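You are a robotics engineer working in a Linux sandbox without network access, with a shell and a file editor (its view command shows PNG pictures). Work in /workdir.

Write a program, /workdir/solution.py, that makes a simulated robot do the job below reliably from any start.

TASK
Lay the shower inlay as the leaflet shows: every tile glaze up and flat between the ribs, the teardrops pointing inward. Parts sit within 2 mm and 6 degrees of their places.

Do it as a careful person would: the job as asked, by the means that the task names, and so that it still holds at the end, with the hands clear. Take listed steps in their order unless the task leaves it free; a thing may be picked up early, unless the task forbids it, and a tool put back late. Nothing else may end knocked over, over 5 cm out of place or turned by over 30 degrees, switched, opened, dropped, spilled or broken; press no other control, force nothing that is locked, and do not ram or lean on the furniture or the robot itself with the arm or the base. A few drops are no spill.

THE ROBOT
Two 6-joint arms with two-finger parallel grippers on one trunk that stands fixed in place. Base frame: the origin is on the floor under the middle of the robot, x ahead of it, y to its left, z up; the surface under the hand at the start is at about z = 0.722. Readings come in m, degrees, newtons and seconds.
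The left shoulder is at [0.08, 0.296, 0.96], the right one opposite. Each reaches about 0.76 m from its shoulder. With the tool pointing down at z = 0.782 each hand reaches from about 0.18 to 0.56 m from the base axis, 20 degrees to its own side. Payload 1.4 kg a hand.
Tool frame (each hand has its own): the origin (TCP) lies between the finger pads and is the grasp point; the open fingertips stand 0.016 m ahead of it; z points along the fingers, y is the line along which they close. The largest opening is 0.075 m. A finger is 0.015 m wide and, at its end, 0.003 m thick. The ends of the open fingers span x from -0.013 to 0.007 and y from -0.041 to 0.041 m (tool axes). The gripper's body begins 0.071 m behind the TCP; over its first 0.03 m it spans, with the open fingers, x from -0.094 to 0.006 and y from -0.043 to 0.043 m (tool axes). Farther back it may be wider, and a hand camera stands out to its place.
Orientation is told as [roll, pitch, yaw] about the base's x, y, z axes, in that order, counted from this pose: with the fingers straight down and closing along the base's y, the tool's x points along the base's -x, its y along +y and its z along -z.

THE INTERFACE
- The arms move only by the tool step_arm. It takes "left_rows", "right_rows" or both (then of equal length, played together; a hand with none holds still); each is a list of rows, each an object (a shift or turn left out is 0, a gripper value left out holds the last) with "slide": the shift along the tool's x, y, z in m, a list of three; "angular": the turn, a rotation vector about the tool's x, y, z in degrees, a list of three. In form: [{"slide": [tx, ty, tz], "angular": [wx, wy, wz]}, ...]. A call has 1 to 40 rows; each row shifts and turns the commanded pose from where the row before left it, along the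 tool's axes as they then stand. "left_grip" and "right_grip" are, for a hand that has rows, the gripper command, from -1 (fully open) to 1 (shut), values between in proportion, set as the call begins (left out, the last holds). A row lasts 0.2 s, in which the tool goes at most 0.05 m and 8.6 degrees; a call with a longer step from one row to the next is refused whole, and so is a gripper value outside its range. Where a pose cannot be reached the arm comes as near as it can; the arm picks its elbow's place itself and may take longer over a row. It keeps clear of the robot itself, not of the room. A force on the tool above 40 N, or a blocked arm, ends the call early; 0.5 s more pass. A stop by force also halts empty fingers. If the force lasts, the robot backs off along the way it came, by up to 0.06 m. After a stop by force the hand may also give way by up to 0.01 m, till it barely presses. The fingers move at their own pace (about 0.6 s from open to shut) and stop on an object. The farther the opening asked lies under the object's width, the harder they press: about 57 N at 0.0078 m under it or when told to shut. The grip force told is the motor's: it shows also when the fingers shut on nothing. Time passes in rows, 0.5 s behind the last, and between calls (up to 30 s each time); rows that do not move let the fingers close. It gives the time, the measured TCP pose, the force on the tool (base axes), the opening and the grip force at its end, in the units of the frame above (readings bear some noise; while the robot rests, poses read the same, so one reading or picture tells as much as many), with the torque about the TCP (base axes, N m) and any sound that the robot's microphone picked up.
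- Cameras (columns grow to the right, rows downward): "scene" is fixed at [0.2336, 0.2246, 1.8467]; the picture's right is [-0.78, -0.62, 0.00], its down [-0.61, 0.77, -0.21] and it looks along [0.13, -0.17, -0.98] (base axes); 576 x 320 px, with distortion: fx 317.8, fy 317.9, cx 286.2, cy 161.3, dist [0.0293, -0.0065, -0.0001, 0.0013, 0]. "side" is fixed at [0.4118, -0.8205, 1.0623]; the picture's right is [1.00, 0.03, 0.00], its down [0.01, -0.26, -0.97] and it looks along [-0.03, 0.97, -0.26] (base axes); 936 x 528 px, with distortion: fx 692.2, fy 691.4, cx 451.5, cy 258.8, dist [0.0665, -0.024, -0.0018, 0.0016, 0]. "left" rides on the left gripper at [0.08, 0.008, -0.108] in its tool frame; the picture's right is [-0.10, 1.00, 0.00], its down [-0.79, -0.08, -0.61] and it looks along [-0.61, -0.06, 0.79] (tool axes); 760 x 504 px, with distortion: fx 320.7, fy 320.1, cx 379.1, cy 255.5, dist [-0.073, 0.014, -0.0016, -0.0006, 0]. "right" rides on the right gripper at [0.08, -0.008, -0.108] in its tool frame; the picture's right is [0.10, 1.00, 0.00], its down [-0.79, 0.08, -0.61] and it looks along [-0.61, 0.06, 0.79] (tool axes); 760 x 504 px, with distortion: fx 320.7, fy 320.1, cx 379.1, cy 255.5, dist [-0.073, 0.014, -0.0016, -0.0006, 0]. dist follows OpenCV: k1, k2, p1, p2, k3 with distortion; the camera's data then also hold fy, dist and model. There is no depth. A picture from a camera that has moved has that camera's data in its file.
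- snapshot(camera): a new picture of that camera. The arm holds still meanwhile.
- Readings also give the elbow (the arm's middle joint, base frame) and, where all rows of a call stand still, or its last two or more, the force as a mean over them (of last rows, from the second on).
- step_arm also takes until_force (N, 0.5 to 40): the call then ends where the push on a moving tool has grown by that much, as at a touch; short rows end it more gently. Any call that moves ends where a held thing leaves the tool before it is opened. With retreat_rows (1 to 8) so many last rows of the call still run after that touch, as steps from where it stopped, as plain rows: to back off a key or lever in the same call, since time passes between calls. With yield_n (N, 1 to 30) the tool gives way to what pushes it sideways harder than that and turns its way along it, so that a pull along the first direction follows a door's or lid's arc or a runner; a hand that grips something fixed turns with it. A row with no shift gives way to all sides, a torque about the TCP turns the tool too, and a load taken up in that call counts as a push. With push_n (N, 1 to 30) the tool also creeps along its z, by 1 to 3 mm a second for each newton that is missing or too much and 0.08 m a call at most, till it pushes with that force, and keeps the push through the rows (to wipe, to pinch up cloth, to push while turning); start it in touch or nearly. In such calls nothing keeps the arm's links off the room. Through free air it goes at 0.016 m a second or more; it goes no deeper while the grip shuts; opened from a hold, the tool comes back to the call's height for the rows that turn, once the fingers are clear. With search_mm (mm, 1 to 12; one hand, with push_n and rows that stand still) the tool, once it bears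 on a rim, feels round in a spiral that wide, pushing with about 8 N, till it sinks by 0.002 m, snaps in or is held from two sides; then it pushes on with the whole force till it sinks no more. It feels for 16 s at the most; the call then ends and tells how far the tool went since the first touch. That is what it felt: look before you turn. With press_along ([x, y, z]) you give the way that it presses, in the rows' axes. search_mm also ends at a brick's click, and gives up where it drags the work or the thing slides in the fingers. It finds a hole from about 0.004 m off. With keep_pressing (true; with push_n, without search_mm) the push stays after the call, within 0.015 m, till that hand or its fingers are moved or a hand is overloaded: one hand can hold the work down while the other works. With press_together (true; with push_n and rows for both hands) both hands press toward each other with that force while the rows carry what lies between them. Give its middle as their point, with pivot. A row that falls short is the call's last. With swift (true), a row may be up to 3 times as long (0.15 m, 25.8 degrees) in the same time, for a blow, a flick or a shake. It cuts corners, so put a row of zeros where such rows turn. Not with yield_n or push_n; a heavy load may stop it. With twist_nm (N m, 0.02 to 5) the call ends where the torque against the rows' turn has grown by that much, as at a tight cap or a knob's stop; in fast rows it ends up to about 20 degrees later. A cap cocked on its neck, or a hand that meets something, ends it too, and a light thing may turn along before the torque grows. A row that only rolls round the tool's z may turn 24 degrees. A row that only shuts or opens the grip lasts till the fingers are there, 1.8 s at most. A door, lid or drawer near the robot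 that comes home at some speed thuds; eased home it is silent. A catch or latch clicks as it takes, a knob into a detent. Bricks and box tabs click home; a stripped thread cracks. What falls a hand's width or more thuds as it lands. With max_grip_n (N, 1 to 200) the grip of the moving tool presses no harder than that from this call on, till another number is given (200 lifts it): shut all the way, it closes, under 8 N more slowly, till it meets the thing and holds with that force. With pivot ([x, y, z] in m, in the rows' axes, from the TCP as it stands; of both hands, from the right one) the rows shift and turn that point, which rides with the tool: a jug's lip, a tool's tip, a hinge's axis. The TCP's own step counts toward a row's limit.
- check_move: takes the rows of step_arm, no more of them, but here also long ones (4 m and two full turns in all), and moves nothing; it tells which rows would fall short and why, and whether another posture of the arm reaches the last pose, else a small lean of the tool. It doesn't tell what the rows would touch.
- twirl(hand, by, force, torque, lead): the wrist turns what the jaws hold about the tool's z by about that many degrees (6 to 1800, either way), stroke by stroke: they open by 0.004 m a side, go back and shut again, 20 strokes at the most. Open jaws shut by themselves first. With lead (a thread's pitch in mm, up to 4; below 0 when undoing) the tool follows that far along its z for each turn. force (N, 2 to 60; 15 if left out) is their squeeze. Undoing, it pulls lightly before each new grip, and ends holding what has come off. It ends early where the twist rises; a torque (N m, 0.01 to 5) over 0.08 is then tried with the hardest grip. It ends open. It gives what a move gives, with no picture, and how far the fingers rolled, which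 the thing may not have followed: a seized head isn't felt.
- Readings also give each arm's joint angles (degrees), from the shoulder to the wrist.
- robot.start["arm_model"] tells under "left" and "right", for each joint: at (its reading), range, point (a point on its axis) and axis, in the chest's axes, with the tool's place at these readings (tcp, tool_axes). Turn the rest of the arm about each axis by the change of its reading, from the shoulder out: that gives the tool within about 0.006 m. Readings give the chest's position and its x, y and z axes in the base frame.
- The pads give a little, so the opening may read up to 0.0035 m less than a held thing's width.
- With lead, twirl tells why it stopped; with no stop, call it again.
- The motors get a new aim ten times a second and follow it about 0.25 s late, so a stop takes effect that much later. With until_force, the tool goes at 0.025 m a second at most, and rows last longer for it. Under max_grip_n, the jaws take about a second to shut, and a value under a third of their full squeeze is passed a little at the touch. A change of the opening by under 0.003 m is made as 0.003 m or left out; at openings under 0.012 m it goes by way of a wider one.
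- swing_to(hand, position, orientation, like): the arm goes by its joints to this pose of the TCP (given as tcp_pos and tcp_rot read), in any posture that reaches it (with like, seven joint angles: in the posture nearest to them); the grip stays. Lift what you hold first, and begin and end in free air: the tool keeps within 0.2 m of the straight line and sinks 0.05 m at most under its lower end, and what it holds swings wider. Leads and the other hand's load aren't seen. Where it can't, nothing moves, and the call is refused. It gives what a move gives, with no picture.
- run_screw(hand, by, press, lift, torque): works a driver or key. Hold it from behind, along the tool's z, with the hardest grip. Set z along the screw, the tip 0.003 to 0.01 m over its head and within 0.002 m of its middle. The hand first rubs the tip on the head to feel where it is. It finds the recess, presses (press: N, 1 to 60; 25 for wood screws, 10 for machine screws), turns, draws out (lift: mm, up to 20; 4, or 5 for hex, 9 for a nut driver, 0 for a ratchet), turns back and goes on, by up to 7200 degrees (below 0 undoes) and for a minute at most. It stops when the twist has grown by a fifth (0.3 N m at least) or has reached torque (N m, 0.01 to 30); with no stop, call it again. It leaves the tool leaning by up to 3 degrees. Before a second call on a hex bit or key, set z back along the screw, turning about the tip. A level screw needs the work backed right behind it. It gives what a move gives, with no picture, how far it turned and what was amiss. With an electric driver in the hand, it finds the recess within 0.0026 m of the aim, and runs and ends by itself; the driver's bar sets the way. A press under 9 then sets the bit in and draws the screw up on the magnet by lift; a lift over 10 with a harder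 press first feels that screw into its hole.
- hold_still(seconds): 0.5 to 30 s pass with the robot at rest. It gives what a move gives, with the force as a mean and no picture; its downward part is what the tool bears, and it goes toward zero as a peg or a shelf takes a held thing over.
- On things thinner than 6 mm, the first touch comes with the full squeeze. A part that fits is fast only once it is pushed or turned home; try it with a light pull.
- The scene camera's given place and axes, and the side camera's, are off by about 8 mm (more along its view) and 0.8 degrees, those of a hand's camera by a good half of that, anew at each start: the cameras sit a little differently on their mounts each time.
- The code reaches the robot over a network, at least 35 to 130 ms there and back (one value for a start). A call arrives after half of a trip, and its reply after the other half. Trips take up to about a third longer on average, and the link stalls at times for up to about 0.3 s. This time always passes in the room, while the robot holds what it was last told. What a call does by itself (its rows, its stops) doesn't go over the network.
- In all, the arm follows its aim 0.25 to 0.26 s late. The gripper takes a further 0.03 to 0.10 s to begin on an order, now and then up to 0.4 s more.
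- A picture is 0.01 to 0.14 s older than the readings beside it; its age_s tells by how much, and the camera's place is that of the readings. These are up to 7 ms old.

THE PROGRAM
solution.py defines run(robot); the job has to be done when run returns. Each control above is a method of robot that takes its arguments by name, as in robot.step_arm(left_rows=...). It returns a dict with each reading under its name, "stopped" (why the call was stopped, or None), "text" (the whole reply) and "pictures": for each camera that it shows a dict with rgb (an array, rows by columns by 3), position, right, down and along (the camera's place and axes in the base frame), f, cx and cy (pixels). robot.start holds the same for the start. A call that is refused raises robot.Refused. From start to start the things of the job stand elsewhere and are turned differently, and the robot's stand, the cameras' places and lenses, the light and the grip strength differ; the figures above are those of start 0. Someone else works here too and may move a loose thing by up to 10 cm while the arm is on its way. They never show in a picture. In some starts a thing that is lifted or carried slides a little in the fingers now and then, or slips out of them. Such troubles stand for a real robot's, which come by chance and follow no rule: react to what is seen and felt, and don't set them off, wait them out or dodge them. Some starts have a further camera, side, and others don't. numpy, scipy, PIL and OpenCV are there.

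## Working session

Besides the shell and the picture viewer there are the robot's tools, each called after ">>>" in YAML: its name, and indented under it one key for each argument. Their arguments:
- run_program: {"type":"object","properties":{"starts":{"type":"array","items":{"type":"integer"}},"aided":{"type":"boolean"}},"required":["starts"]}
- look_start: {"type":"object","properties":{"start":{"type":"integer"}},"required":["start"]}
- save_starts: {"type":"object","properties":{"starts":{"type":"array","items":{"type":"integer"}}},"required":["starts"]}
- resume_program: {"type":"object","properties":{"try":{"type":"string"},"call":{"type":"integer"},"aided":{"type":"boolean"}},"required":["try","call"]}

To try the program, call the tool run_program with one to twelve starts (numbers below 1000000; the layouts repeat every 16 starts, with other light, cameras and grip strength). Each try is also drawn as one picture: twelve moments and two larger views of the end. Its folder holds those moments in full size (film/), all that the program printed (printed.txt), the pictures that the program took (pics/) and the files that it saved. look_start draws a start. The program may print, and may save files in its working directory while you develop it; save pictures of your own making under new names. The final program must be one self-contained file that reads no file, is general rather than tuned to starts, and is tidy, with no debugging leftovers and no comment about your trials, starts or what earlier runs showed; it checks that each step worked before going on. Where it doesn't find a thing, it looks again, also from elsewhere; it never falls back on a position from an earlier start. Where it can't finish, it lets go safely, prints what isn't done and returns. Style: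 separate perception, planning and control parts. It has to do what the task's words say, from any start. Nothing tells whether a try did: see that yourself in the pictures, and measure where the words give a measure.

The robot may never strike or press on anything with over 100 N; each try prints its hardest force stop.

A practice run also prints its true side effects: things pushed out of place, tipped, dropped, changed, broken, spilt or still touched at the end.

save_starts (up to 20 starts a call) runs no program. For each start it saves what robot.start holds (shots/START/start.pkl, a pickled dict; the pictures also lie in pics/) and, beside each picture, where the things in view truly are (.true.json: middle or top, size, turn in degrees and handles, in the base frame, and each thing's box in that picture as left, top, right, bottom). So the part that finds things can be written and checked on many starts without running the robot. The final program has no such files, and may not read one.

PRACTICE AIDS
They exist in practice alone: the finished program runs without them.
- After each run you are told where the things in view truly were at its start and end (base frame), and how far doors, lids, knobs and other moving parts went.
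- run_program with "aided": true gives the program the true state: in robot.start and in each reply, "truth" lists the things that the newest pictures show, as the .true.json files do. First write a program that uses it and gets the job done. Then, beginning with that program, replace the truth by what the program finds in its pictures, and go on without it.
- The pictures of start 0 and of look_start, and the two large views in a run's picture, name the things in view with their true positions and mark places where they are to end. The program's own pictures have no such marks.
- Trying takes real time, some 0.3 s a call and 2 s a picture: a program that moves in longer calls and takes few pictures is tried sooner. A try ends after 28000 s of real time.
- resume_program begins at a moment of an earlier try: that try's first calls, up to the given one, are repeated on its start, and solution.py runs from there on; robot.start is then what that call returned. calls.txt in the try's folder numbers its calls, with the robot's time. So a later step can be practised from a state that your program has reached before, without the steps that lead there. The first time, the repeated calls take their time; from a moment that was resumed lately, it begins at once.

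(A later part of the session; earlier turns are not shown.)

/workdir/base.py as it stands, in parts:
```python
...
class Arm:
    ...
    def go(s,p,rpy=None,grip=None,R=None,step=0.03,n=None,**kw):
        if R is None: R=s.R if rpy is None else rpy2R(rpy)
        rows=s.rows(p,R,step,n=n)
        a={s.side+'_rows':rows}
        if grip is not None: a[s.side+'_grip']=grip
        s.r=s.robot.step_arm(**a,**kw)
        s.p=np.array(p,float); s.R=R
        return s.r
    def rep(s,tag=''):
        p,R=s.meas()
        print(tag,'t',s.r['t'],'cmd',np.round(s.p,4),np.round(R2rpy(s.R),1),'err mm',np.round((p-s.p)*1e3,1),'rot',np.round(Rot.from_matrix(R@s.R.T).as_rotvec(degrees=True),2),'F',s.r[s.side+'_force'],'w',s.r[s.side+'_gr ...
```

View /workdir/tmp/a.png

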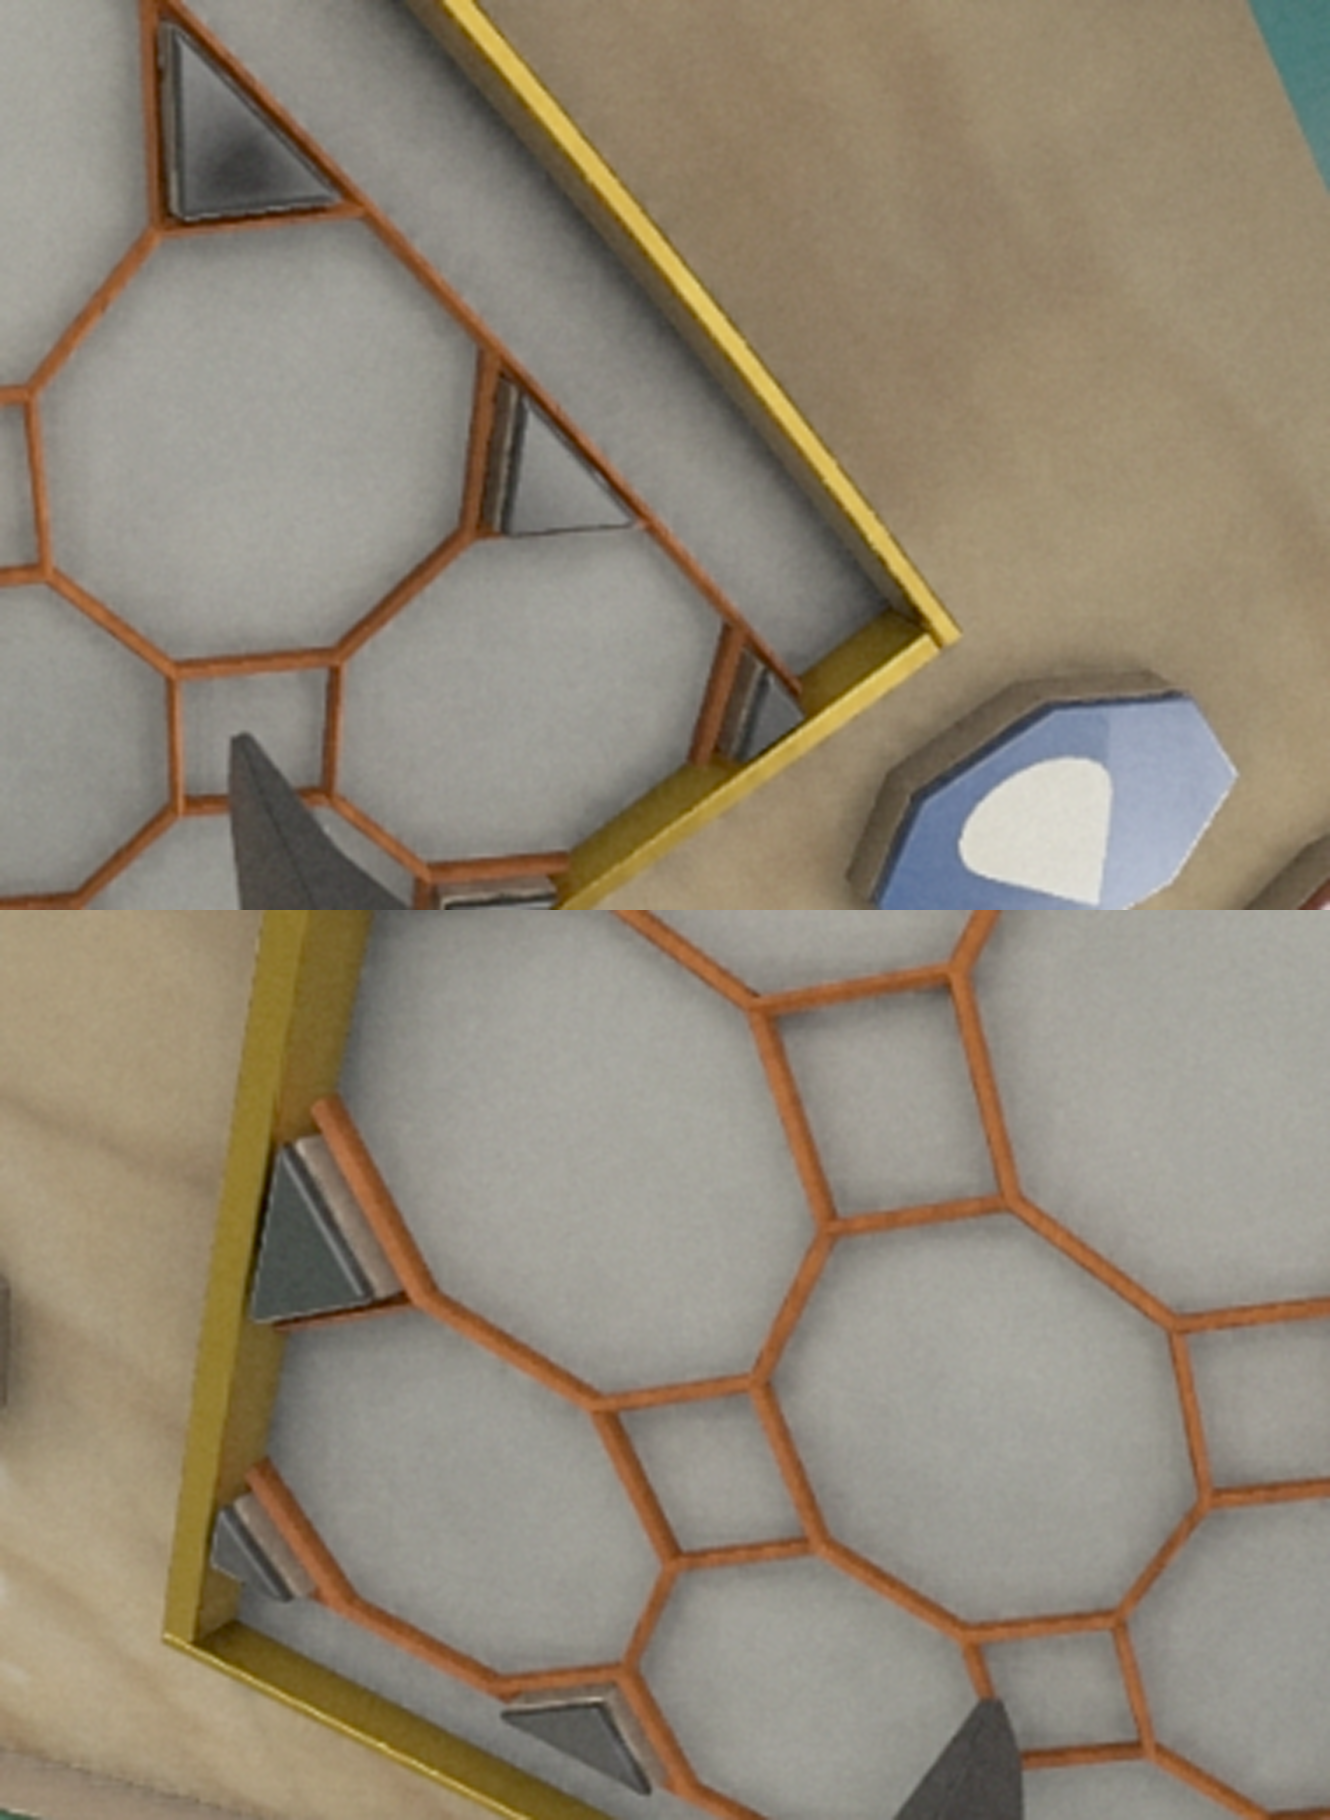

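View /workdir/tmp/c.png

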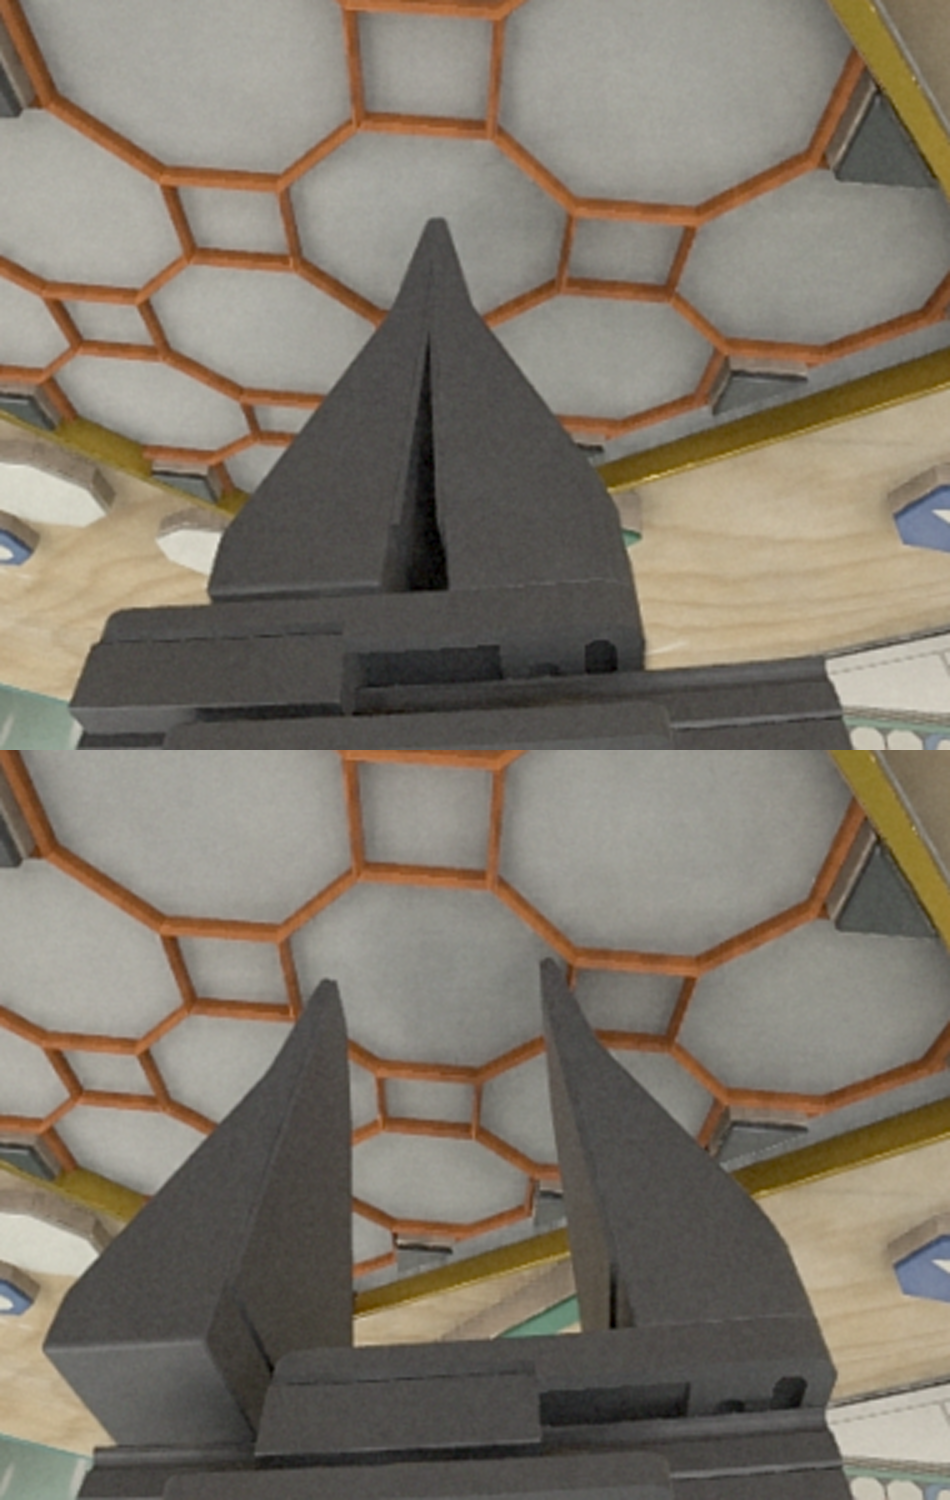

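```bash
cd /workdir; cat > geo.py <<'EOF'
import numpy as np, cv2, pickle
from scipy.spatial.transform import Rotation as Rot
def T_(R=np.eye(3),p=(0,0,0)):
    T=np.eye(4);T[:3,:3]=R;T[:3,3]=p;return T
def inv(T): return T_(T[:3,:3].T,-T[:3,:3].T@T[:3,3])
def ap(T,P): return P@T[:3,:3].T+T[:3,3]
def v2T(v): return T_(Rot.from_rotvec(v[:3]).as_matrix(),v[3:6])
def T2v(T): return np.r_[Rot.from_matrix(T[:3,:3]).as_rotvec(),T[:3,3]]
def camT(p):
    R=np.c_[p['right'],p['down'],p['along']];u,s,vt=np.linalg.svd(R)
    return T_(u@vt,p['position'])
def intr(p): return np.r_[p['f'],p['fy'],p['cx'],p['cy'],p['dist'][:4]]
def proj(k,P):
    x=P[...,0]/P[...,2];y=P[...,1]/P[...,2];r=x*x+y*y
    g=1+k[4]*r+k[5]*r*r
    return np.stack([k[0]*(x*g+2*k[6]*x*y+k[7]*(r+2*x*x))+k[2],k[1]*(y*g+k[6]*(r+2*y*y)+2*k[7]*x*y)+k[3]],-1)
def rays(k,uv):
    K=np.array([[k[0],0,k[2]],[0,k[1],k[3]],[0,0,1]])
    q=cv2.undistortPointsIter(np.asarray(uv,float).reshape(-1,1,2),K,k[4:8],None,None,(3,30,1e-9)).reshape(-1,2)
    return np.c_[q,np.ones(len(q))]
def rect(im,k,Tcw,x0,x1,y0,y1,z,s):
    X,Y=np.meshgrid(np.arange(x0,x1,s),np.arange(y0,y1,s),indexing='ij')
    P=ap(Tcw,np.stack([X,Y,np.full_like(X,z)],-1))
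    uv=proj(k,P).astype(np.float32); uv[(P[...,2]<0.01)|(np.hypot(P[...,0],P[...,1])>1.8*P[...,2])]=-1
    return cv2.remap(im,uv[...,0],uv[...,1],cv2.INTER_CUBIC)
EOF
python3 -c "
from geo import *
log=pickle.load(open('runs/004_start0/log.pkl','rb'))
o=[]
for i in (0,1,6,7,8,9):
    p=log[i][1]['pictures']['left']
    o.append(rect(p['rgb'][...,::-1].copy(),intr(p),inv(camT(p)),0.2,0.53,0.0,0.33,0.735,0.0006))
cv2.imwrite('tmp/a.png',np.vstack([np.hstack(o[:3]),np.hstack(o[3:])]))
"
```

```text
(no output)
```

View /workdir/tmp/a.png

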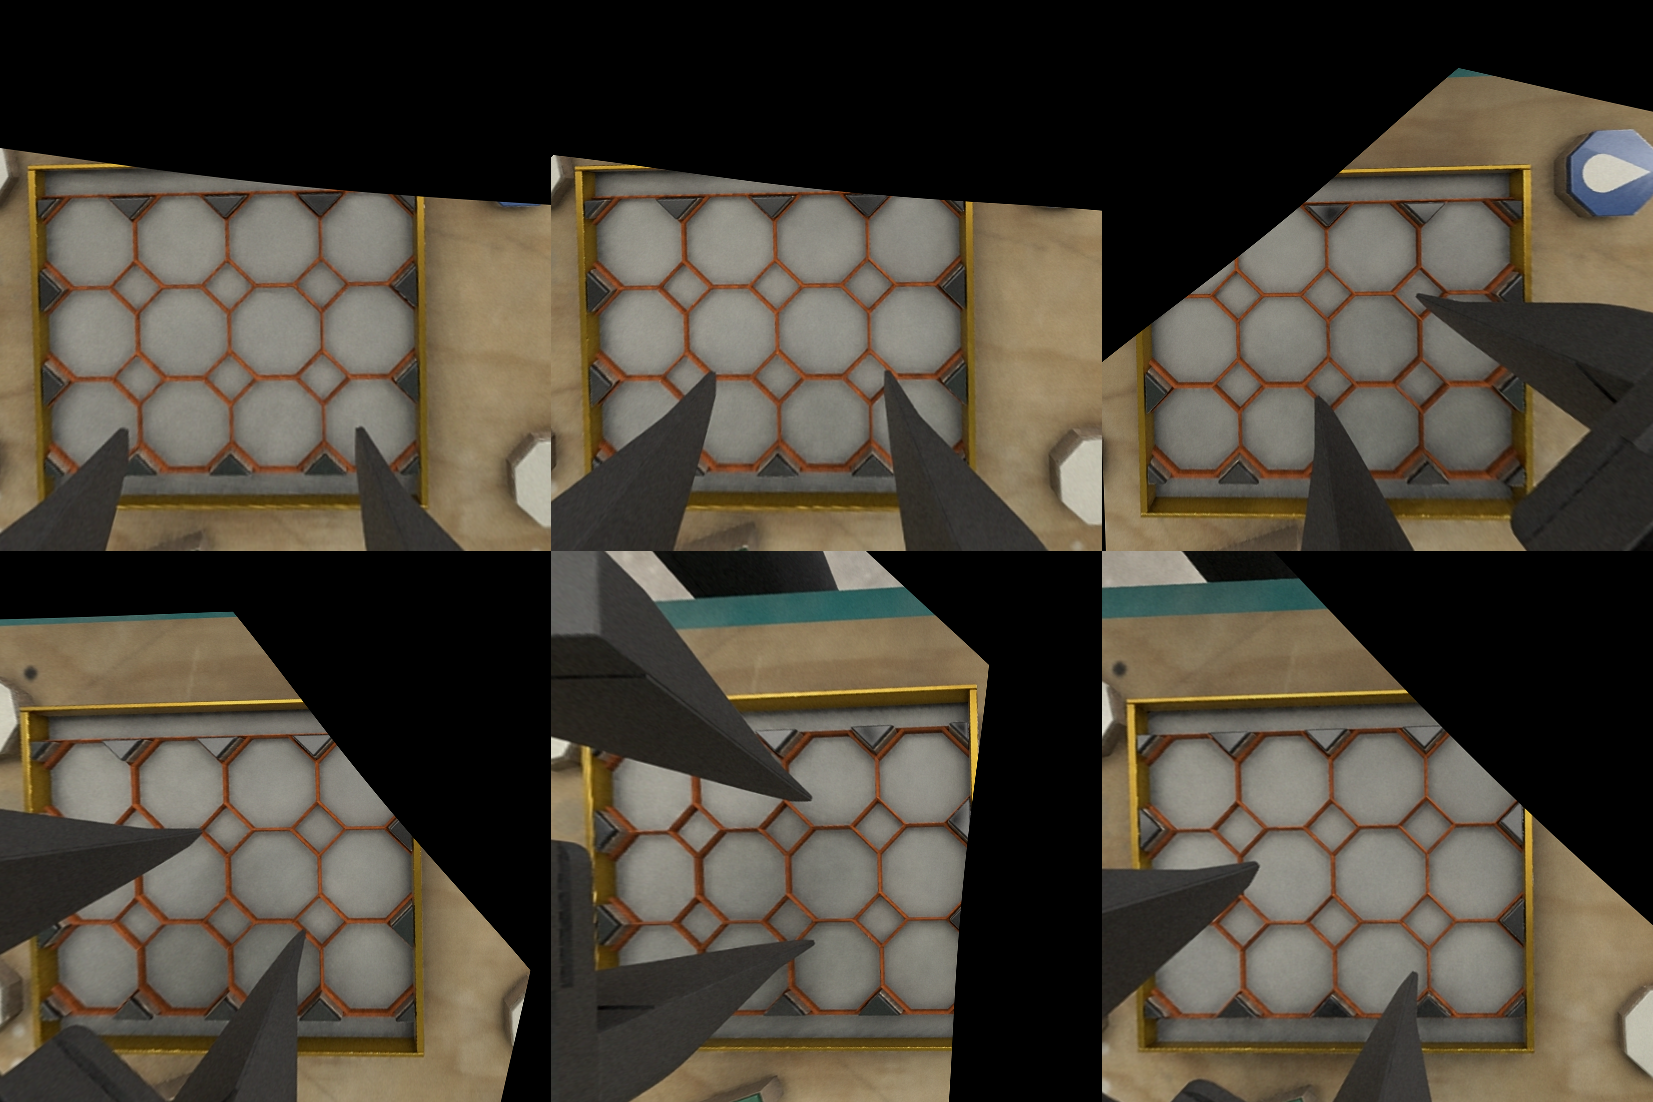

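```bash
cd /workdir; cat base.py > solution.py; cat >> solution.py <<'EOF'
def run(robot):
    log=[]
    L=Arm(robot,'left'); Rr=Arm(robot,'right')
    def snap(a,tag):
        r=robot.snapshot(camera=a.side)
        log.append((tag,r,a.r)); a.rep(tag)
    Rr.go([0.3,-0.35,0.95],[0,0,0])
    for i,(p,o) in enumerate([([0.30,0.33,0.85],[0,0,0]),([0.30,0.33,0.78],[0,0,0]),([0.30,0.33,0.76],[0,0,0]),([0.37,0.48,0.76],[0,0,0]),([0.385,0.423,0.76],[0,0,0]),([0.27,0.40,0.76],[0,0,0]),([0.42,0.5,0.76],[0,0,0]),([0.6,0.37,0.77],[0,0,0]),([0.63,0.37,0.80],[0,0,0]),([0.60,0.25,0.85],[0,0,0]),([0.60,0.10,0.87],[0,-30,0]),([0.60,0.02,0.90],[0,-55,0]),([0.62,0.12,0.93],[0,-65,0]),([0.45,0.2,0.85],[0,0,0])]):
        L.go(p,o); snap(L,i)
    L.go([0.4,0.16,0.80],[0,0,0]); L.rep()
    L.go([0.385,0.165,0.77],[0,0,0],grip=1,n=6); snap(L,'shut')
    for k in range(26):
        L.go(L.p-[0,0,0.0015]); 
        if k>=8: snap(L,f'down{k}')
        if L.r['stopped']: break
    L.go(L.p+[0,0,0.05]); snap(L,'up')
    for g in (0.8,0.6,0.45,0.2,0,-0.2,-0.45,-0.7,-1):
        L.go(L.p,grip=g,n=3); snap(L,f'grip{g}')
    pickle.dump(log,open('log.pkl','wb'))
EOF
```

```text
(no output)
```

>>> run_program:
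  starts: [0]

```text
start 0: the program ran to its end; ended at 49 s after 66 calls; force stops 2, the hardest at 59 N; side effects: none; picture: runs/005_start0/film.png
truly, at the start (base frame, m): teardrop tile middle [0.288, -0.143, 0.727], turned 15.0 degrees; white octagon tile middle [0.486, -0.044, 0.727], turned -91.0 degrees; white octagon tile middle [0.385, 0.423, 0.727], turned -92.0 degrees; teardrop tile middle [0.299, 0.321, 0.727], turned 90.0 degrees; white octagon tile middle [0.295, -0.026, 0.727], turned -79.0 degrees; red octagon tile middle [0.565, -0.144, 0.727], turned -90.0 degrees; red octagon tile middle [0.261, 0.401, 0.727], turned -104.0 degrees; white octagon tile middle [0.408, -0.059, 0.727], turned -89.0 degrees; teardrop tile middle [0.612, 0.214, 0.727], turned -149.0 degrees; white octagon tile middle [0.498, 0.342, 0.727], turned -88.0 degrees; white octagon tile middle [0.461, 0.421, 0.727], turned -79.0 degrees; teardrop tile middle [0.411, -0.144, 0.727], turned -172.0 degrees; black dot tile middle [0.349, -0.244, 0.727], turned -110.0 degrees; yellow dot tile middle [0.373, 0.536, 0.727], turned -71.0 degrees; black dot tile middle [0.279, -0.239, 0.727], turned -84.0 degrees; black dot tile middle [0.366, 0.481, 0.727], turned -65.0 degrees
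truly, at the end (base frame, m): teardrop tile middle [0.288, -0.143, 0.727], turned 15.0 degrees; white octagon tile middle [0.486, -0.044, 0.727], turned -91.0 degrees; white octagon tile middle [0.385, 0.423, 0.727], turned -92.0 degrees; teardrop tile middle [0.299, 0.321, 0.727], turned 90.0 degrees; white octagon tile middle [0.295, -0.026, 0.727], turned -79.0 degrees; red octagon tile middle [0.565, -0.144, 0.727], turned -90.0 degrees; red octagon tile middle [0.261, 0.401, 0.727], turned -104.0 degrees; white octagon tile middle [0.408, -0.059, 0.727], turned -89.0 degrees; teardrop tile middle [0.612, 0.214, 0.727], turned -149.0 degrees; white octagon tile middle [0.498, 0.342, 0.727], turned -88.0 degrees; white octagon tile middle [0.461, 0.421, 0.727], turned -79.0 degrees; teardrop tile middle [0.411, -0.144, 0.727], turned -172.0 degrees; black dot tile middle [0.349, -0.244, 0.727], turned -110.0 degrees; yellow dot tile middle [0.373, 0.536, 0.727], turned -71.0 degrees; black dot tile middle [0.279, -0.239, 0.727], turned -84.0 degrees; black dot tile middle [0.366, 0.481, 0.727], turned -65.0 degrees
2.5  -1.8] rot [-1.4   1.4   0.02] F [4.2, 0.1, 32.2] w 0.0 stop None q [17.4, 27.6, 0.0, 128.6, 24.6, 88.3, 17.5]
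down9 t 35.1 cmd [0.385 0.165 0.755] [0. 0. 0.] err mm [-91.7  42.6  -0.4] rot [-1.4   1.5   0.02] F [2.4, 1.2, 36.5] w 0.0 stop None q [17.4, 27.8, 0.0, 128.5, 24.8, 88.3, 17.5]
down10 t 36.0 cmd [0.385  0.165  0.7535] [0. 0. 0.] err mm [-87.5  40.7   5. ] rot [-1.9   0.7   0.01] F [3.1, 0.6, 16.8] w 0.0 stop stopped in row 1 (left hand): the force on the tool passed its limit at 43 N (the readings are from after the stop); the commanded pose is now the measured one q [17.4, 27.0, 0.0, 128.1, 25.0, 88.0, 17.4]
up t 37.0 cmd [0.385  0.165  0.8035] [0. 0. 0.] err mm [-90.6  43.1  -0.8] rot [-1.5   1.7   0.02] F [-0.6, -0.2, -1.0] w 0.0 stop None q [17.2, 19.7, 0.0, 125.6, 35.9, 88.0, 17.2]
grip0.8 t 38.4 cmd [0.385  0.165  0.8035] [0. 0. 0.] err mm [-89.9  43.4  -1.2] rot [-1.6   1.6   0.12] F [-1.3, -0.5, -0.2] w 0.0081 stop None q [17.0, 19.7, 0.0, 125.5, 35.8, 88.0, 17.1]
grip0.6 t 39.8 cmd [0.385  0.165  0.8035] [0. 0. 0.] err mm [-90.6  43.8  -1.3] rot [-1.6   1.7   0.22] F [0.4, -0.4, -0.5] w 0.0149 stop None q [17.0, 19.7, 0.0, 125.7, 35.8, 88.0, 17.1]
grip0.45 t 41.1 cmd [0.385  0.165  0.8035] [0. 0. 0.] err mm [-90.1  44.1  -0.7] rot [-1.4   1.5   0.12] F [-1.1, 0.5, 0.1] w 0.0211 stop None q [17.0, 19.5, 0.0, 125.7, 35.8, 88.2, 17.1]
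grip0.2 t 42.5 cmd [0.385  0.165  0.8035] [0. 0. 0.] err mm [-90.1  44.   -0.7] rot [-1.4   1.4   0.12] F [-0.3, 0.0, -0.8] w 0.0301 stop None q [17.0, 19.5, 0.0, 125.7, 35.8, 88.2, 17.1]
grip0 t 43.9 cmd [0.385  0.165  0.8035] [0. 0. 0.] err mm [-90.2  43.9  -0.7] rot [-1.4   1.4   0.12] F [-1.0, 0.3, 0.3] w 0.0369 stop None q [17.1, 19.5, 0.0, 125.7, 35.8, 88.2, 17.1]
grip-0.2 t 45.3 cmd [0.385  0.165  0.8035] [0. 0. 0.] err mm [-90.2  43.8  -0.7] rot [-1.4   1.4   0.02] F [-1.4, 0.2, 0.0] w 0.045 stop None q [17.1, 19.5, 0.0, 125.7, 35.8, 88.2, 17.1]
grip-0.45 t 46.8 cmd [0.385  0.165  0.8035] [0. 0. 0.] err mm [-90.3  43.8  -0.7] rot [-1.4   1.5   0.02] F [0.8, -0.4, 0.5] w 0.0539 stop None q [17.1, 19.5, 0.0, 125.7, 35.8, 88.2, 17.1]
grip-0.7 t 48.0 cmd [0.385  0.165  0.8035] [0. 0. 0.] err mm [-90.3  43.7  -0.7] rot [-1.4   1.5   0.02] F [1.0, 0.3, 1.1] w 0.0639 stop None q [17.1, 19.5, 0.0, 125.7, 35.8, 88.2, 17.1]
grip-1 t 49.4 cmd [0.385  0.165  0.8035] [0. 0. 0.] err mm [-90.3  43.7  -0.7] rot [-1.4   1.5   0.02] F [-0.6, 0.7, -0.4] w 0.075 stop None q [17.1, 19.5, 0.0, 125.7, 35.8, 88.2, 17.1]
```

```bash
cd /workdir; cut -c1-170 runs/005_start0/printed.txt
```

```text
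0 t 4.2 cmd [0.3  0.33 0.85] [0. 0. 0.] err mm [0.7 2.7 0.9] rot [0.5 0.  0. ] F [-0.4, -0.1, 0.3] w 0.075 stop None q [-6.3, 10.7, 0.0, 123.6, 45.7, 90.5, -6.3]
1 t 5.4 cmd [0.3  0.33 0.78] [0. 0. 0.] err mm [ 2.7  2.3 -0.2] rot [ 0.5  0.1 -0.1] F [0.2, -0.3, 0.8] w 0.075 stop None q [-6.1, 21.6, 0.0, 129.4, 29.0, 90.5, -6.3]
2 t 6.2 cmd [0.3  0.33 0.76] [0. 0. 0.] err mm [2.2 2.  0.7] rot [ 0.4  0.1 -0.2] F [-1.1, -0.2, 1.2] w 0.075 stop None q [-6.1, 25.1, 0.0, 130.5, 24.5, 90.5, -6.2]
3 t 8.1 cmd [0.37 0.48 0.76] [0. 0. 0.] err mm [ 0.7  1.8 -0.5] rot [0.5 0.1 0.1] F [-1.7, -1.8, 0.3] w 0.075 stop None q [-26.9, 42.6, 0.0, 98.9, 38.3, 90.5, -26.9]
4 t 9.1 cmd [0.385 0.423 0.76 ] [0. 0. 0.] err mm [-0.1  1.4 -1.7] rot [ 0.2  0.3 -0.3] F [2.5, 1.7, -1.3] w 0.075 stop None q [-18.5, 41.4, 0.0, 101.6, 37.2, 90.3, -18.8
5 t 10.6 cmd [0.27 0.4  0.76] [0. 0. 0.] err mm [1.4 1.  0.4] rot [ 0.3  0.2 -0. ] F [1.8, -0.5, -1.4] w 0.075 stop None q [-21.4, 23.2, 0.0, 133.8, 23.1, 90.3, -21.4]
6 t 12.6 cmd [0.42 0.5  0.76] [0. 0. 0.] err mm [ 0.1 -0.1  0.6] rot [ 0.4  0.1 -0.1] F [-2.3, -1.4, -0.1] w 0.075 stop None q [-26.2, 52.2, 0.0, 80.2, 47.5, 90.4, -26.2]
7 t 14.4 cmd [0.6  0.37 0.77] [0. 0. 0.] err mm [-62.9  49.9   1.1] rot [ 0.2 -0.2 -0.3] F [0.7, -0.4, 0.2] w 0.075 stop None q [-12.9, 82.9, 0.0, 16.5, 80.3, 90.1, -13.2
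8 t 15.2 cmd [0.63 0.37 0.8 ] [0. 0. 0.] err mm [-92.2  50.1 -29.7] rot [ 0.2 -0.4 -0.1] F [-0.8, -0.2, 0.7] w 0.075 stop None q [-12.9, 83.0, 0.0, 16.4, 80.1, 90.1, -13.
9 t 16.8 cmd [0.6  0.25 0.85] [0. 0. 0.] err mm [-95.5  48.1 -35.2] rot [-0.1  0.   0. ] F [-2.0, -0.2, 0.2] w 0.075 stop None q [0.2, 56.8, 0.0, 58.3, 64.8, 89.9, 0.2]
10 t 18.6 cmd [0.6  0.1  0.87] [  0. -30.   0.] err mm [-95.5  50.3 -34.8] rot [ 0.09 -0.   -0.25] F [2.2, -0.9, -0.6] w 0.075 stop None q [20.6, 33.7, 0.0, 96.8, 21.2, 1
11 t 20.1 cmd [0.6  0.02 0.9 ] [  0. -55.   0.] err mm [-94.   49.9 -34. ] rot [ 0.11 -0.1  -0.04] F [0.7, -0.8, 0.9] w 0.075 stop None q [34.5, 28.4, 0.0, 111.1, -9.2, 1
12 t 21.5 cmd [0.62 0.12 0.93] [  0. -65.   0.] err mm [-94.4  46.7 -33.7] rot [0.04 0.2  0.29] F [1.2, -1.2, -0.1] w 0.075 stop None q [21.9, 19.1, 0.0, 126.7, -28.8, 11
13 t 23.9 cmd [0.45 0.2  0.85] [0. 0. 0.] err mm [-93.9  47.2 -32.7] rot [ 0.1 -0.4  0.1] F [-1.7, 0.3, 1.0] w 0.075 stop None q [8.9, 25.4, 0.0, 112.2, 42.0, 90.1, 9.0]
 t 25.1 cmd [0.4  0.16 0.8 ] [0. 0. 0.] err mm [-94.6  46.9 -34.1] rot [-0.1 -0.3 -0.2] F [-0.2, -0.1, 0.8] w 0.075 stop None q [17.8, 26.3, 0.0, 126.4, 26.9, 90.0, 17.6]
shut t 27.3 cmd [0.385 0.165 0.77 ] [0. 0. 0.] err mm [-87.   41.1 -10.9] rot [-1.7  0.   0. ] F [1.7, 0.3, 5.3] w 0.0 stop stopped in row 6 (left hand): the force on the
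down8 t 34.2 cmd [0.385  0.165  0.7565] [0. 0. 0.] err mm [-91.6  42.5  -1.8] rot [-1.4   1.4   0.02] F [4.2, 0.1, 32.2] w 0.0 stop None q [17.4, 27.6, 0.0, 128.6, 24.6, 
down9 t 35.1 cmd [0.385 0.165 0.755] [0. 0. 0.] err mm [-91.7  42.6  -0.4] rot [-1.4   1.5   0.02] F [2.4, 1.2, 36.5] w 0.0 stop None q [17.4, 27.8, 0.0, 128.5, 24.8, 88.
down10 t 36.0 cmd [0.385  0.165  0.7535] [0. 0. 0.] err mm [-87.5  40.7   5. ] rot [-1.9   0.7   0.01] F [3.1, 0.6, 16.8] w 0.0 stop stopped in row 1 (left hand): the for
up t 37.0 cmd [0.385  0.165  0.8035] [0. 0. 0.] err mm [-90.6  43.1  -0.8] rot [-1.5   1.7   0.02] F [-0.6, -0.2, -1.0] w 0.0 stop None q [17.2, 19.7, 0.0, 125.6, 35.9, 8
grip0.8 t 38.4 cmd [0.385  0.165  0.8035] [0. 0. 0.] err mm [-89.9  43.4  -1.2] rot [-1.6   1.6   0.12] F [-1.3, -0.5, -0.2] w 0.0081 stop None q [17.0, 19.7, 0.0, 125.5,
grip0.6 t 39.8 cmd [0.385  0.165  0.8035] [0. 0. 0.] err mm [-90.6  43.8  -1.3] rot [-1.6   1.7   0.22] F [0.4, -0.4, -0.5] w 0.0149 stop None q [17.0, 19.7, 0.0, 125.7, 
grip0.45 t 41.1 cmd [0.385  0.165  0.8035] [0. 0. 0.] err mm [-90.1  44.1  -0.7] rot [-1.4   1.5   0.12] F [-1.1, 0.5, 0.1] w 0.0211 stop None q [17.0, 19.5, 0.0, 125.7, 
grip0.2 t 42.5 cmd [0.385  0.165  0.8035] [0. 0. 0.] err mm [-90.1  44.   -0.7] rot [-1.4   1.4   0.12] F [-0.3, 0.0, -0.8] w 0.0301 stop None q [17.0, 19.5, 0.0, 125.7, 
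grip0 t 43.9 cmd [0.385  0.165  0.8035] [0. 0. 0.] err mm [-90.2  43.9  -0.7] rot [-1.4   1.4   0.12] F [-1.0, 0.3, 0.3] w 0.0369 stop None q [17.1, 19.5, 0.0, 125.7, 35.
grip-0.2 t 45.3 cmd [0.385  0.165  0.8035] [0. 0. 0.] err mm [-90.2  43.8  -0.7] rot [-1.4   1.4   0.02] F [-1.4, 0.2, 0.0] w 0.045 stop None q [17.1, 19.5, 0.0, 125.7, 3
grip-0.45 t 46.8 cmd [0.385  0.165  0.8035] [0. 0. 0.] err mm [-90.3  43.8  -0.7] rot [-1.4   1.5   0.02] F [0.8, -0.4, 0.5] w 0.0539 stop None q [17.1, 19.5, 0.0, 125.7,
grip-0.7 t 48.0 cmd [0.385  0.165  0.8035] [0. 0. 0.] err mm [-90.3  43.7  -0.7] rot [-1.4   1.5   0.02] F [1.0, 0.3, 1.1] w 0.0639 stop None q [17.1, 19.5, 0.0, 125.7, 3
grip-1 t 49.4 cmd [0.385  0.165  0.8035] [0. 0. 0.] err mm [-90.3  43.7  -0.7] rot [-1.4   1.5   0.02] F [-0.6, 0.7, -0.4] w 0.075 stop None q [17.1, 19.5, 0.0, 125.7, 35
```

```bash
cd /workdir; cat > kin.py <<'EOF'
from geo import *
R0=np.diag([-1.,1,-1])
def rpy2R(r): return Rot.from_euler('xyz',r,degrees=True).as_matrix()@R0
def tool(yaw,lean): return rpy2R([0,-lean,yaw])
class Kin:
    def __init__(s,start,side):
        m=start['arm_model'][side]; P=np.array(m['point']); A=np.array(m['tool_axes'])
        s.base=P[0]*[1,1,0]+np.array(start['chest position']); s.off=np.hypot(*(P[1]-P[0])[:2])
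        s.l1=np.linalg.norm(P[3]-P[1]); s.l2=np.linalg.norm(P[4]-P[3])
        z=A[2]; W=P[6]+z*((P[5]-P[6])@z)
        s.l3=np.linalg.norm(W-P[4]); s.W=A@(W-m['tcp'])
    def ik(s,p,R):
        W=p+R@s.W-s.base; h=np.arctan2(W[1],W[0])
        Rh=Rot.from_rotvec([0,0,-h]).as_matrix()@R
        z=Rh[:,2]; side=np.arcsin(z[1]); pitch=np.arctan2(z[0],z[2])%(2*np.pi)
        r=np.hypot(W[0],W[1])-s.off-s.l3*np.sin(pitch); zz=W[2]-s.l3*np.cos(pitch)
        d=np.hypot(r,zz); slack=s.l1+s.l2-d; d=min(d,s.l1+s.l2)
        el=np.arccos(np.clip((d*d-s.l1**2-s.l2**2)/(2*s.l1*s.l2),-1,1))
        q2=np.arctan2(r,zz)-np.arctan2(s.l2*np.sin(el),s.l1+s.l2*np.cos(el))
        q4=el+np.radians(13.76); q5=pitch-q2-q4
        x0=np.array([np.cos(pitch),0,-np.sin(pitch)])
        q7=np.arctan2(Rh[:,1]@x0,Rh[:,0]@x0)
        return np.degrees([h,q2,q4,q5,side,q7]),slack
EOF
python3 -c "
from kin import *
import json,glob
log=pickle.load(open('runs/004_start0/log.pkl','rb'))
st=pickle.load(open('shots/0/start.pkl','rb'))
k=Kin(st,'left'); print(vars(k)); print(vars(Kin(st,'right')))
for l in log[5:13]:
    r=l[2]; q,sl=k.ik(np.array(r['left_tcp_pos']),rpy2R(r['left_tcp_rot'])); print(q.round(1),round(sl,3),r['left_joint angles'])
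print('reach: rows lean, cols yaw rel. to direction of tip')
yaws=[0,20,40,60,80,90,100,110,120,130]
print('     ',yaws)
for lean in (-40,-30,-20,-10,0,10,20,30,40,45,50):
    row=[]
    for y in yaws:
        R=tool(y,lean); best=0
        for r in np.arange(0.3,0.75,0.002):
            tip=np.array([0.06+r,0.3,0.728]); q,sl=k.ik(tip-R[:,2]*0.016,R)
            if sl>0.008 and abs(q[3])<85 and abs(q[5])<115: best=r
        row.append(round(float(best),3))
    print(lean,row)
for i in range(16):
    ts=json.load(open(f'shots/{i}/pics/000_scene.true.json'))['things']
    d=sorted([(round(min(np.hypot(t['centre'][0]-0.06,t['centre'][1]-y) for y in(.3,-.3)),3),t['name'][:3]) for t in ts])
    print(i,d[:1],d[-5:])
" | sed 's/np.float64//g'
```

```text
{'base': array([0.0598, 0.3   , 0.96  ]), 'off': (0.020008498194517246), 'l1': (0.2639816281486271), 'l2': (0.25226065884318943), 'l3': (0.07393784887667408), 'W': array([-4.39442101e-02,  7.16457424e-06, -1.66316442e-01])}
{'base': array([ 0.0598, -0.3   ,  0.96  ]), 'off': (0.019980490484470093), 'l1': (0.2640759928505429), 'l2': (0.2521592750624097), 'l3': (0.0740100339115229), 'W': array([-4.39991167e-02,  3.47686676e-05, -1.66325535e-01])}
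[-12.9  50.5  81.2  48.4   0.2  12.9] 0.087 [12.9, 50.4, 0.0, 81.3, 48.4, 90.2, 12.9]
[-1.62e+01  3.95e+01  1.02e+02  3.88e+01 -1.00e-01  6.13e+01] 0.146 [16.2, 39.4, 0.0, 102.1, 38.7, 89.9, 61.3]
[-24.8  43.4  94.5  42.2  -0.1 -20. ] 0.123 [24.7, 43.4, 0.0, 94.5, 42.2, 89.9, -20.0]
[-2.84e+01  3.94e+01  1.02e+02  3.88e+01  1.00e-01 -6.12e+01] 0.145 [28.4, 39.4, 0.0, 101.9, 38.9, 90.1, -61.2]
[-21.9  66.3  45.   87.3  -0.8 -15.5] 0.019 [21.9, 66.3, 0.0, 45.0, 87.3, 89.2, -15.5]
[-22.7  73.8  41.8  83.2  -1.  -14.7] 0.015 [22.7, 73.7, 0.0, 41.8, 83.2, 88.9, -14.7]
[-16.4  20.  110.5  15.5 -16.3 -12.9] 0.173 [16.4, 20.0, 0.0, 110.6, 15.4, 73.8, -12.8]
[-19.5  33.6  86.   25.4 -14.8 -10.1] 0.099 [19.5, 33.6, 0.0, 86.1, 25.4, 75.2, -10.1]
reach: rows lean, cols yaw rel. to direction of tip
      [0, 20, 40, 60, 80, 90, 100, 110, 120, 130]
-40 [0.0, 0.3, 0.33, 0.382, 0.45, 0.484, 0.522, 0.562, 0.6, 0.408]
-30 [0.344, 0.354, 0.38, 0.422, 0.47, 0.5, 0.53, 0.562, 0.592, 0.386]
-20 [0.398, 0.404, 0.422, 0.45, 0.49, 0.512, 0.534, 0.558, 0.58, 0.336]
-10 [0.44, 0.444, 0.456, 0.478, 0.504, 0.52, 0.536, 0.55, 0.566, 0.0]
0 [0.482, 0.484, 0.492, 0.504, 0.518, 0.524, 0.532, 0.54, 0.456, 0.0]
10 [0.528, 0.528, 0.528, 0.528, 0.526, 0.526, 0.526, 0.526, 0.0, 0.0]
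20 [0.572, 0.57, 0.562, 0.55, 0.534, 0.524, 0.516, 0.508, 0.0, 0.0]
30 [0.616, 0.612, 0.594, 0.568, 0.536, 0.52, 0.504, 0.0, 0.0, 0.0]
40 [0.658, 0.65, 0.626, 0.586, 0.536, 0.51, 0.486, 0.0, 0.0, 0.0]
45 [0.676, 0.668, 0.64, 0.594, 0.534, 0.504, 0.0, 0.0, 0.0, 0.0]
50 [0.694, 0.684, 0.654, 0.602, 0.532, 0.496, 0.0, 0.0, 0.0, 0.0]
0 [((0.225), 'red')] [((0.423), 'whi'), ((0.44), 'whi'), ((0.497), 'whi'), ((0.529), 'red'), ((0.559), 'tea')]
1 [((0.308), 'bla')] [((0.517), 'bla'), ((0.528), 'whi'), ((0.53), 'tea'), ((0.539), 'red'), ((0.569), 'whi')]
2 [((0.209), 'tea')] [((0.418), 'yel'), ((0.437), 'bla'), ((0.478), 'whi'), ((0.494), 'red'), ((0.518), 'whi')]
3 [((0.175), 'red')] [((0.37), 'whi'), ((0.396), 'whi'), ((0.447), 'red'), ((0.502), 'whi'), ((0.514), 'tea')]
4 [((0.239), 'tea')] [((0.44), 'yel'), ((0.467), 'red'), ((0.471), 'bla'), ((0.486), 'whi'), ((0.49), 'whi')]
5 [((0.271), 'tea')] [((0.441), 'bla'), ((0.486), 'tea'), ((0.492), 'red'), ((0.493), 'whi'), ((0.513), 'whi')]
6 [((0.318), 'bla')] [((0.523), 'tea'), ((0.529), 'red'), ((0.574), 'bla'), ((0.609), 'whi'), ((0.614), 'whi')]
7 [((0.28), 'red')] [((0.491), 'bla'), ((0.502), 'yel'), ((0.508), 'whi'), ((0.524), 'whi'), ((0.598), 'red')]
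8 [((0.308), 'tea')] [((0.519), 'tea'), ((0.519), 'yel'), ((0.528), 'whi'), ((0.533), 'red'), ((0.588), 'whi')]
9 [((0.174), 'tea')] [((0.386), 'bla'), ((0.392), 'tea'), ((0.418), 'tea'), ((0.427), 'red'), ((0.538), 'whi')]
10 [((0.222), 'tea')] [((0.45), 'red'), ((0.458), 'whi'), ((0.47), 'whi'), ((0.472), 'tea'), ((0.479), 'bla')]
11 [((0.318), 'tea')] [((0.523), 'red'), ((0.529), 'whi'), ((0.545), 'bla'), ((0.548), 'tea'), ((0.637), 'whi')]
12 [((0.141), 'bla')] [((0.391), 'whi'), ((0.4), 'red'), ((0.403), 'tea'), ((0.409), 'yel'), ((0.418), 'whi')]
13 [((0.306), 'red')] [((0.474), 'whi'), ((0.524), 'whi'), ((0.531), 'red'), ((0.551), 'whi'), ((0.556), 'tea')]
14 [((0.312), 'red')] [((0.504), 'whi'), ((0.537), 'bla'), ((0.537), 'tea'), ((0.555), 'red'), ((0.558), 'whi')]
15 [((0.327), 'yel')] [((0.529), 'whi'), ((0.53), 'whi'), ((0.538), 'whi'), ((0.583), 'red'), ((0.664), 'tea')]
```

```bash
cd /workdir; python3 -c "
import pickle,cv2,numpy as np
log=pickle.load(open('runs/005_start0/log.pkl','rb'))
ims=[l[1]['pictures']['left']['rgb'][...,::-1] for l in log]
cv2.imwrite('tmp/a.png',np.vstack([np.hstack([ims[j] for j in p]) for p in ((2,3),(7,8),(11,12))]))
"
```

```text
(no output)
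```

View /workdir/tmp/a.png

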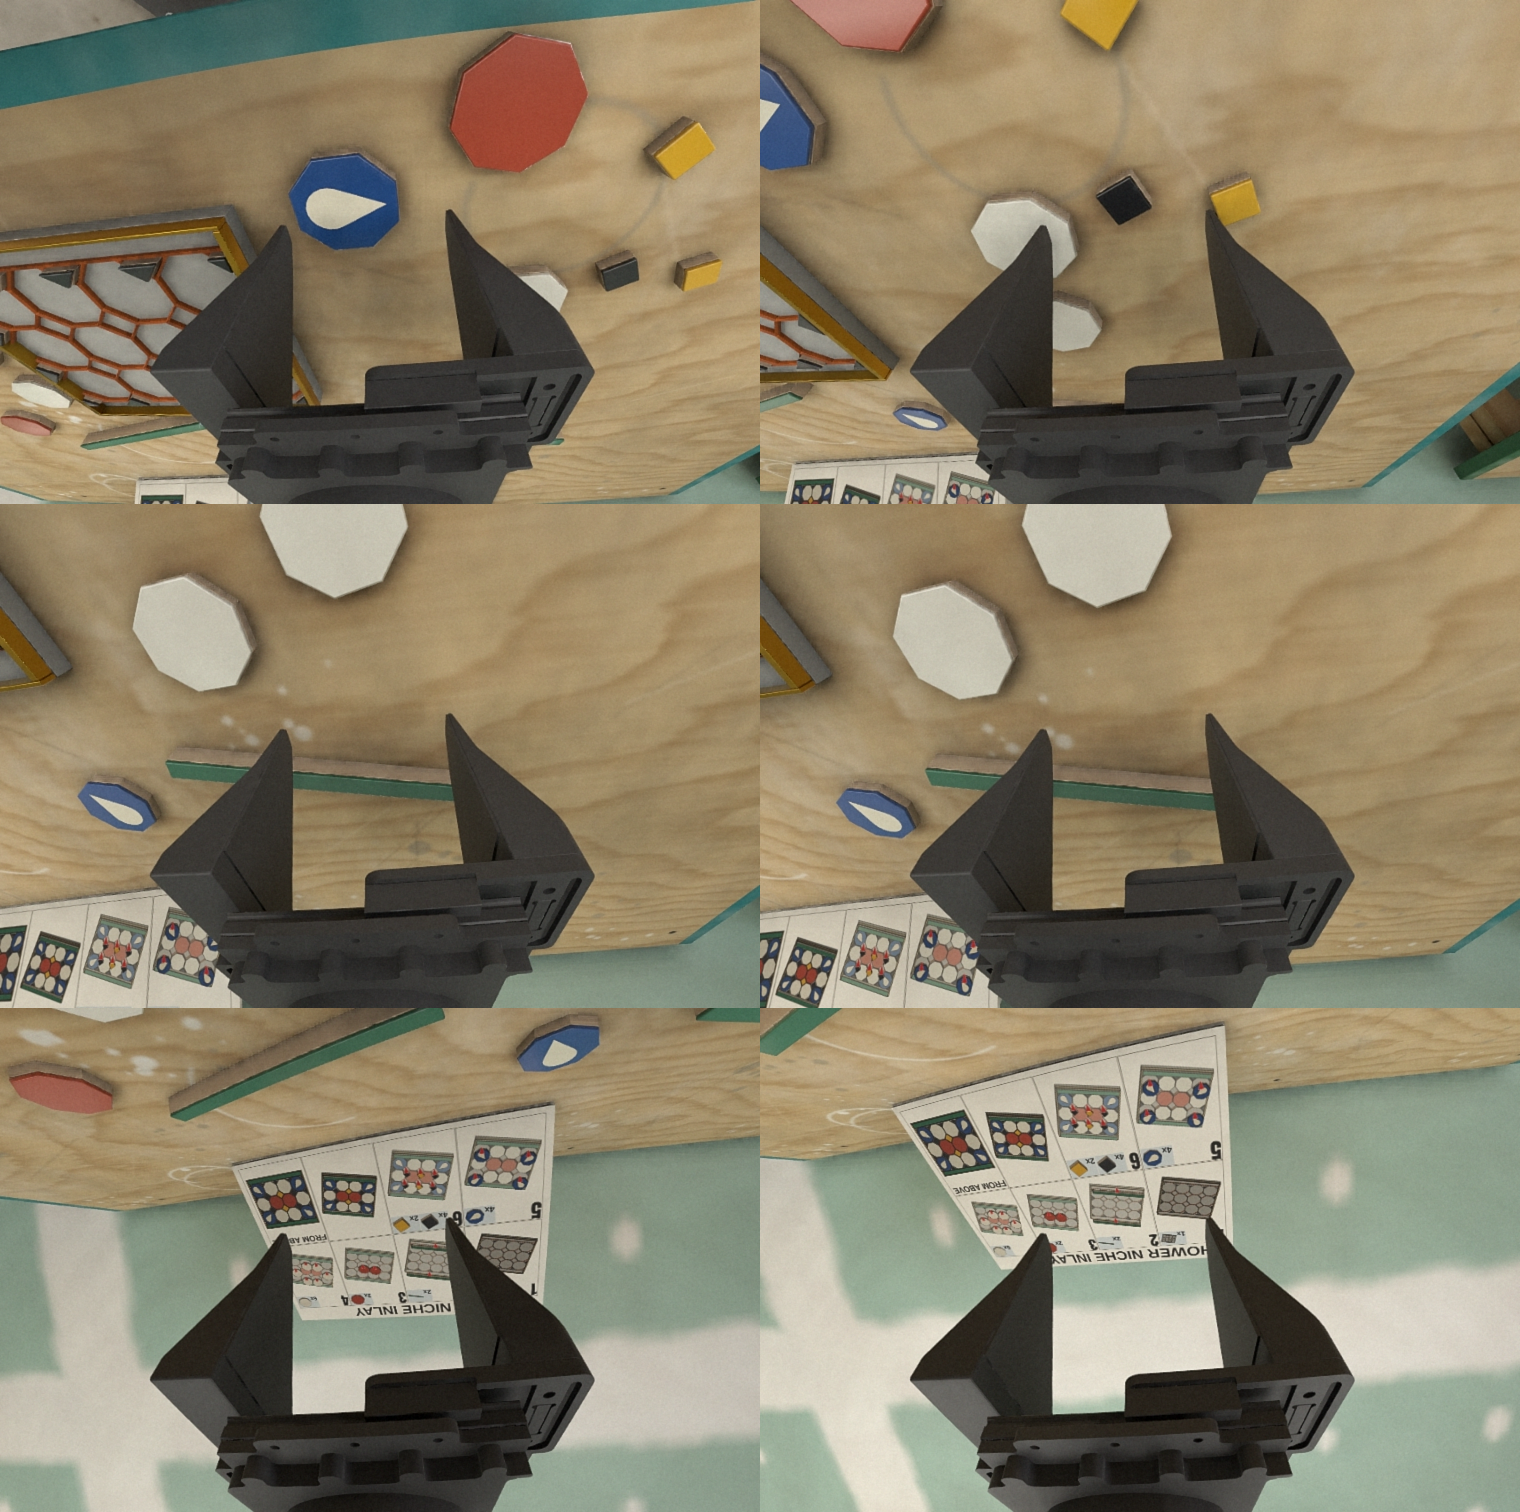

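```bash
cd /workdir; python3 -c "
from geo import *
log=pickle.load(open('runs/005_start0/log.pkl','rb'))
im=log[12][1]['pictures']['left']['rgb'][...,::-1].copy()
src=np.float32([[203,172],[168,110],[197,101],[240,158]])
a=cv2.rotate(cv2.resize(im[10:280,120:480],None,fx=4,fy=4,interpolation=cv2.INTER_CUBIC),cv2.ROTATE_180)
cv2.imwrite('tmp/a.png',a)
ims=[cv2.resize(cv2.imread(f'shots/{i}/pics/000_side.png'),(624,352),interpolation=cv2.INTER_AREA) for i in range(15)]
cv2.imwrite('tmp/b.png',np.vstack([np.hstack(ims[i*3:i*3+3]) for i in range(5)]))
"
```

```text
(no output)
```

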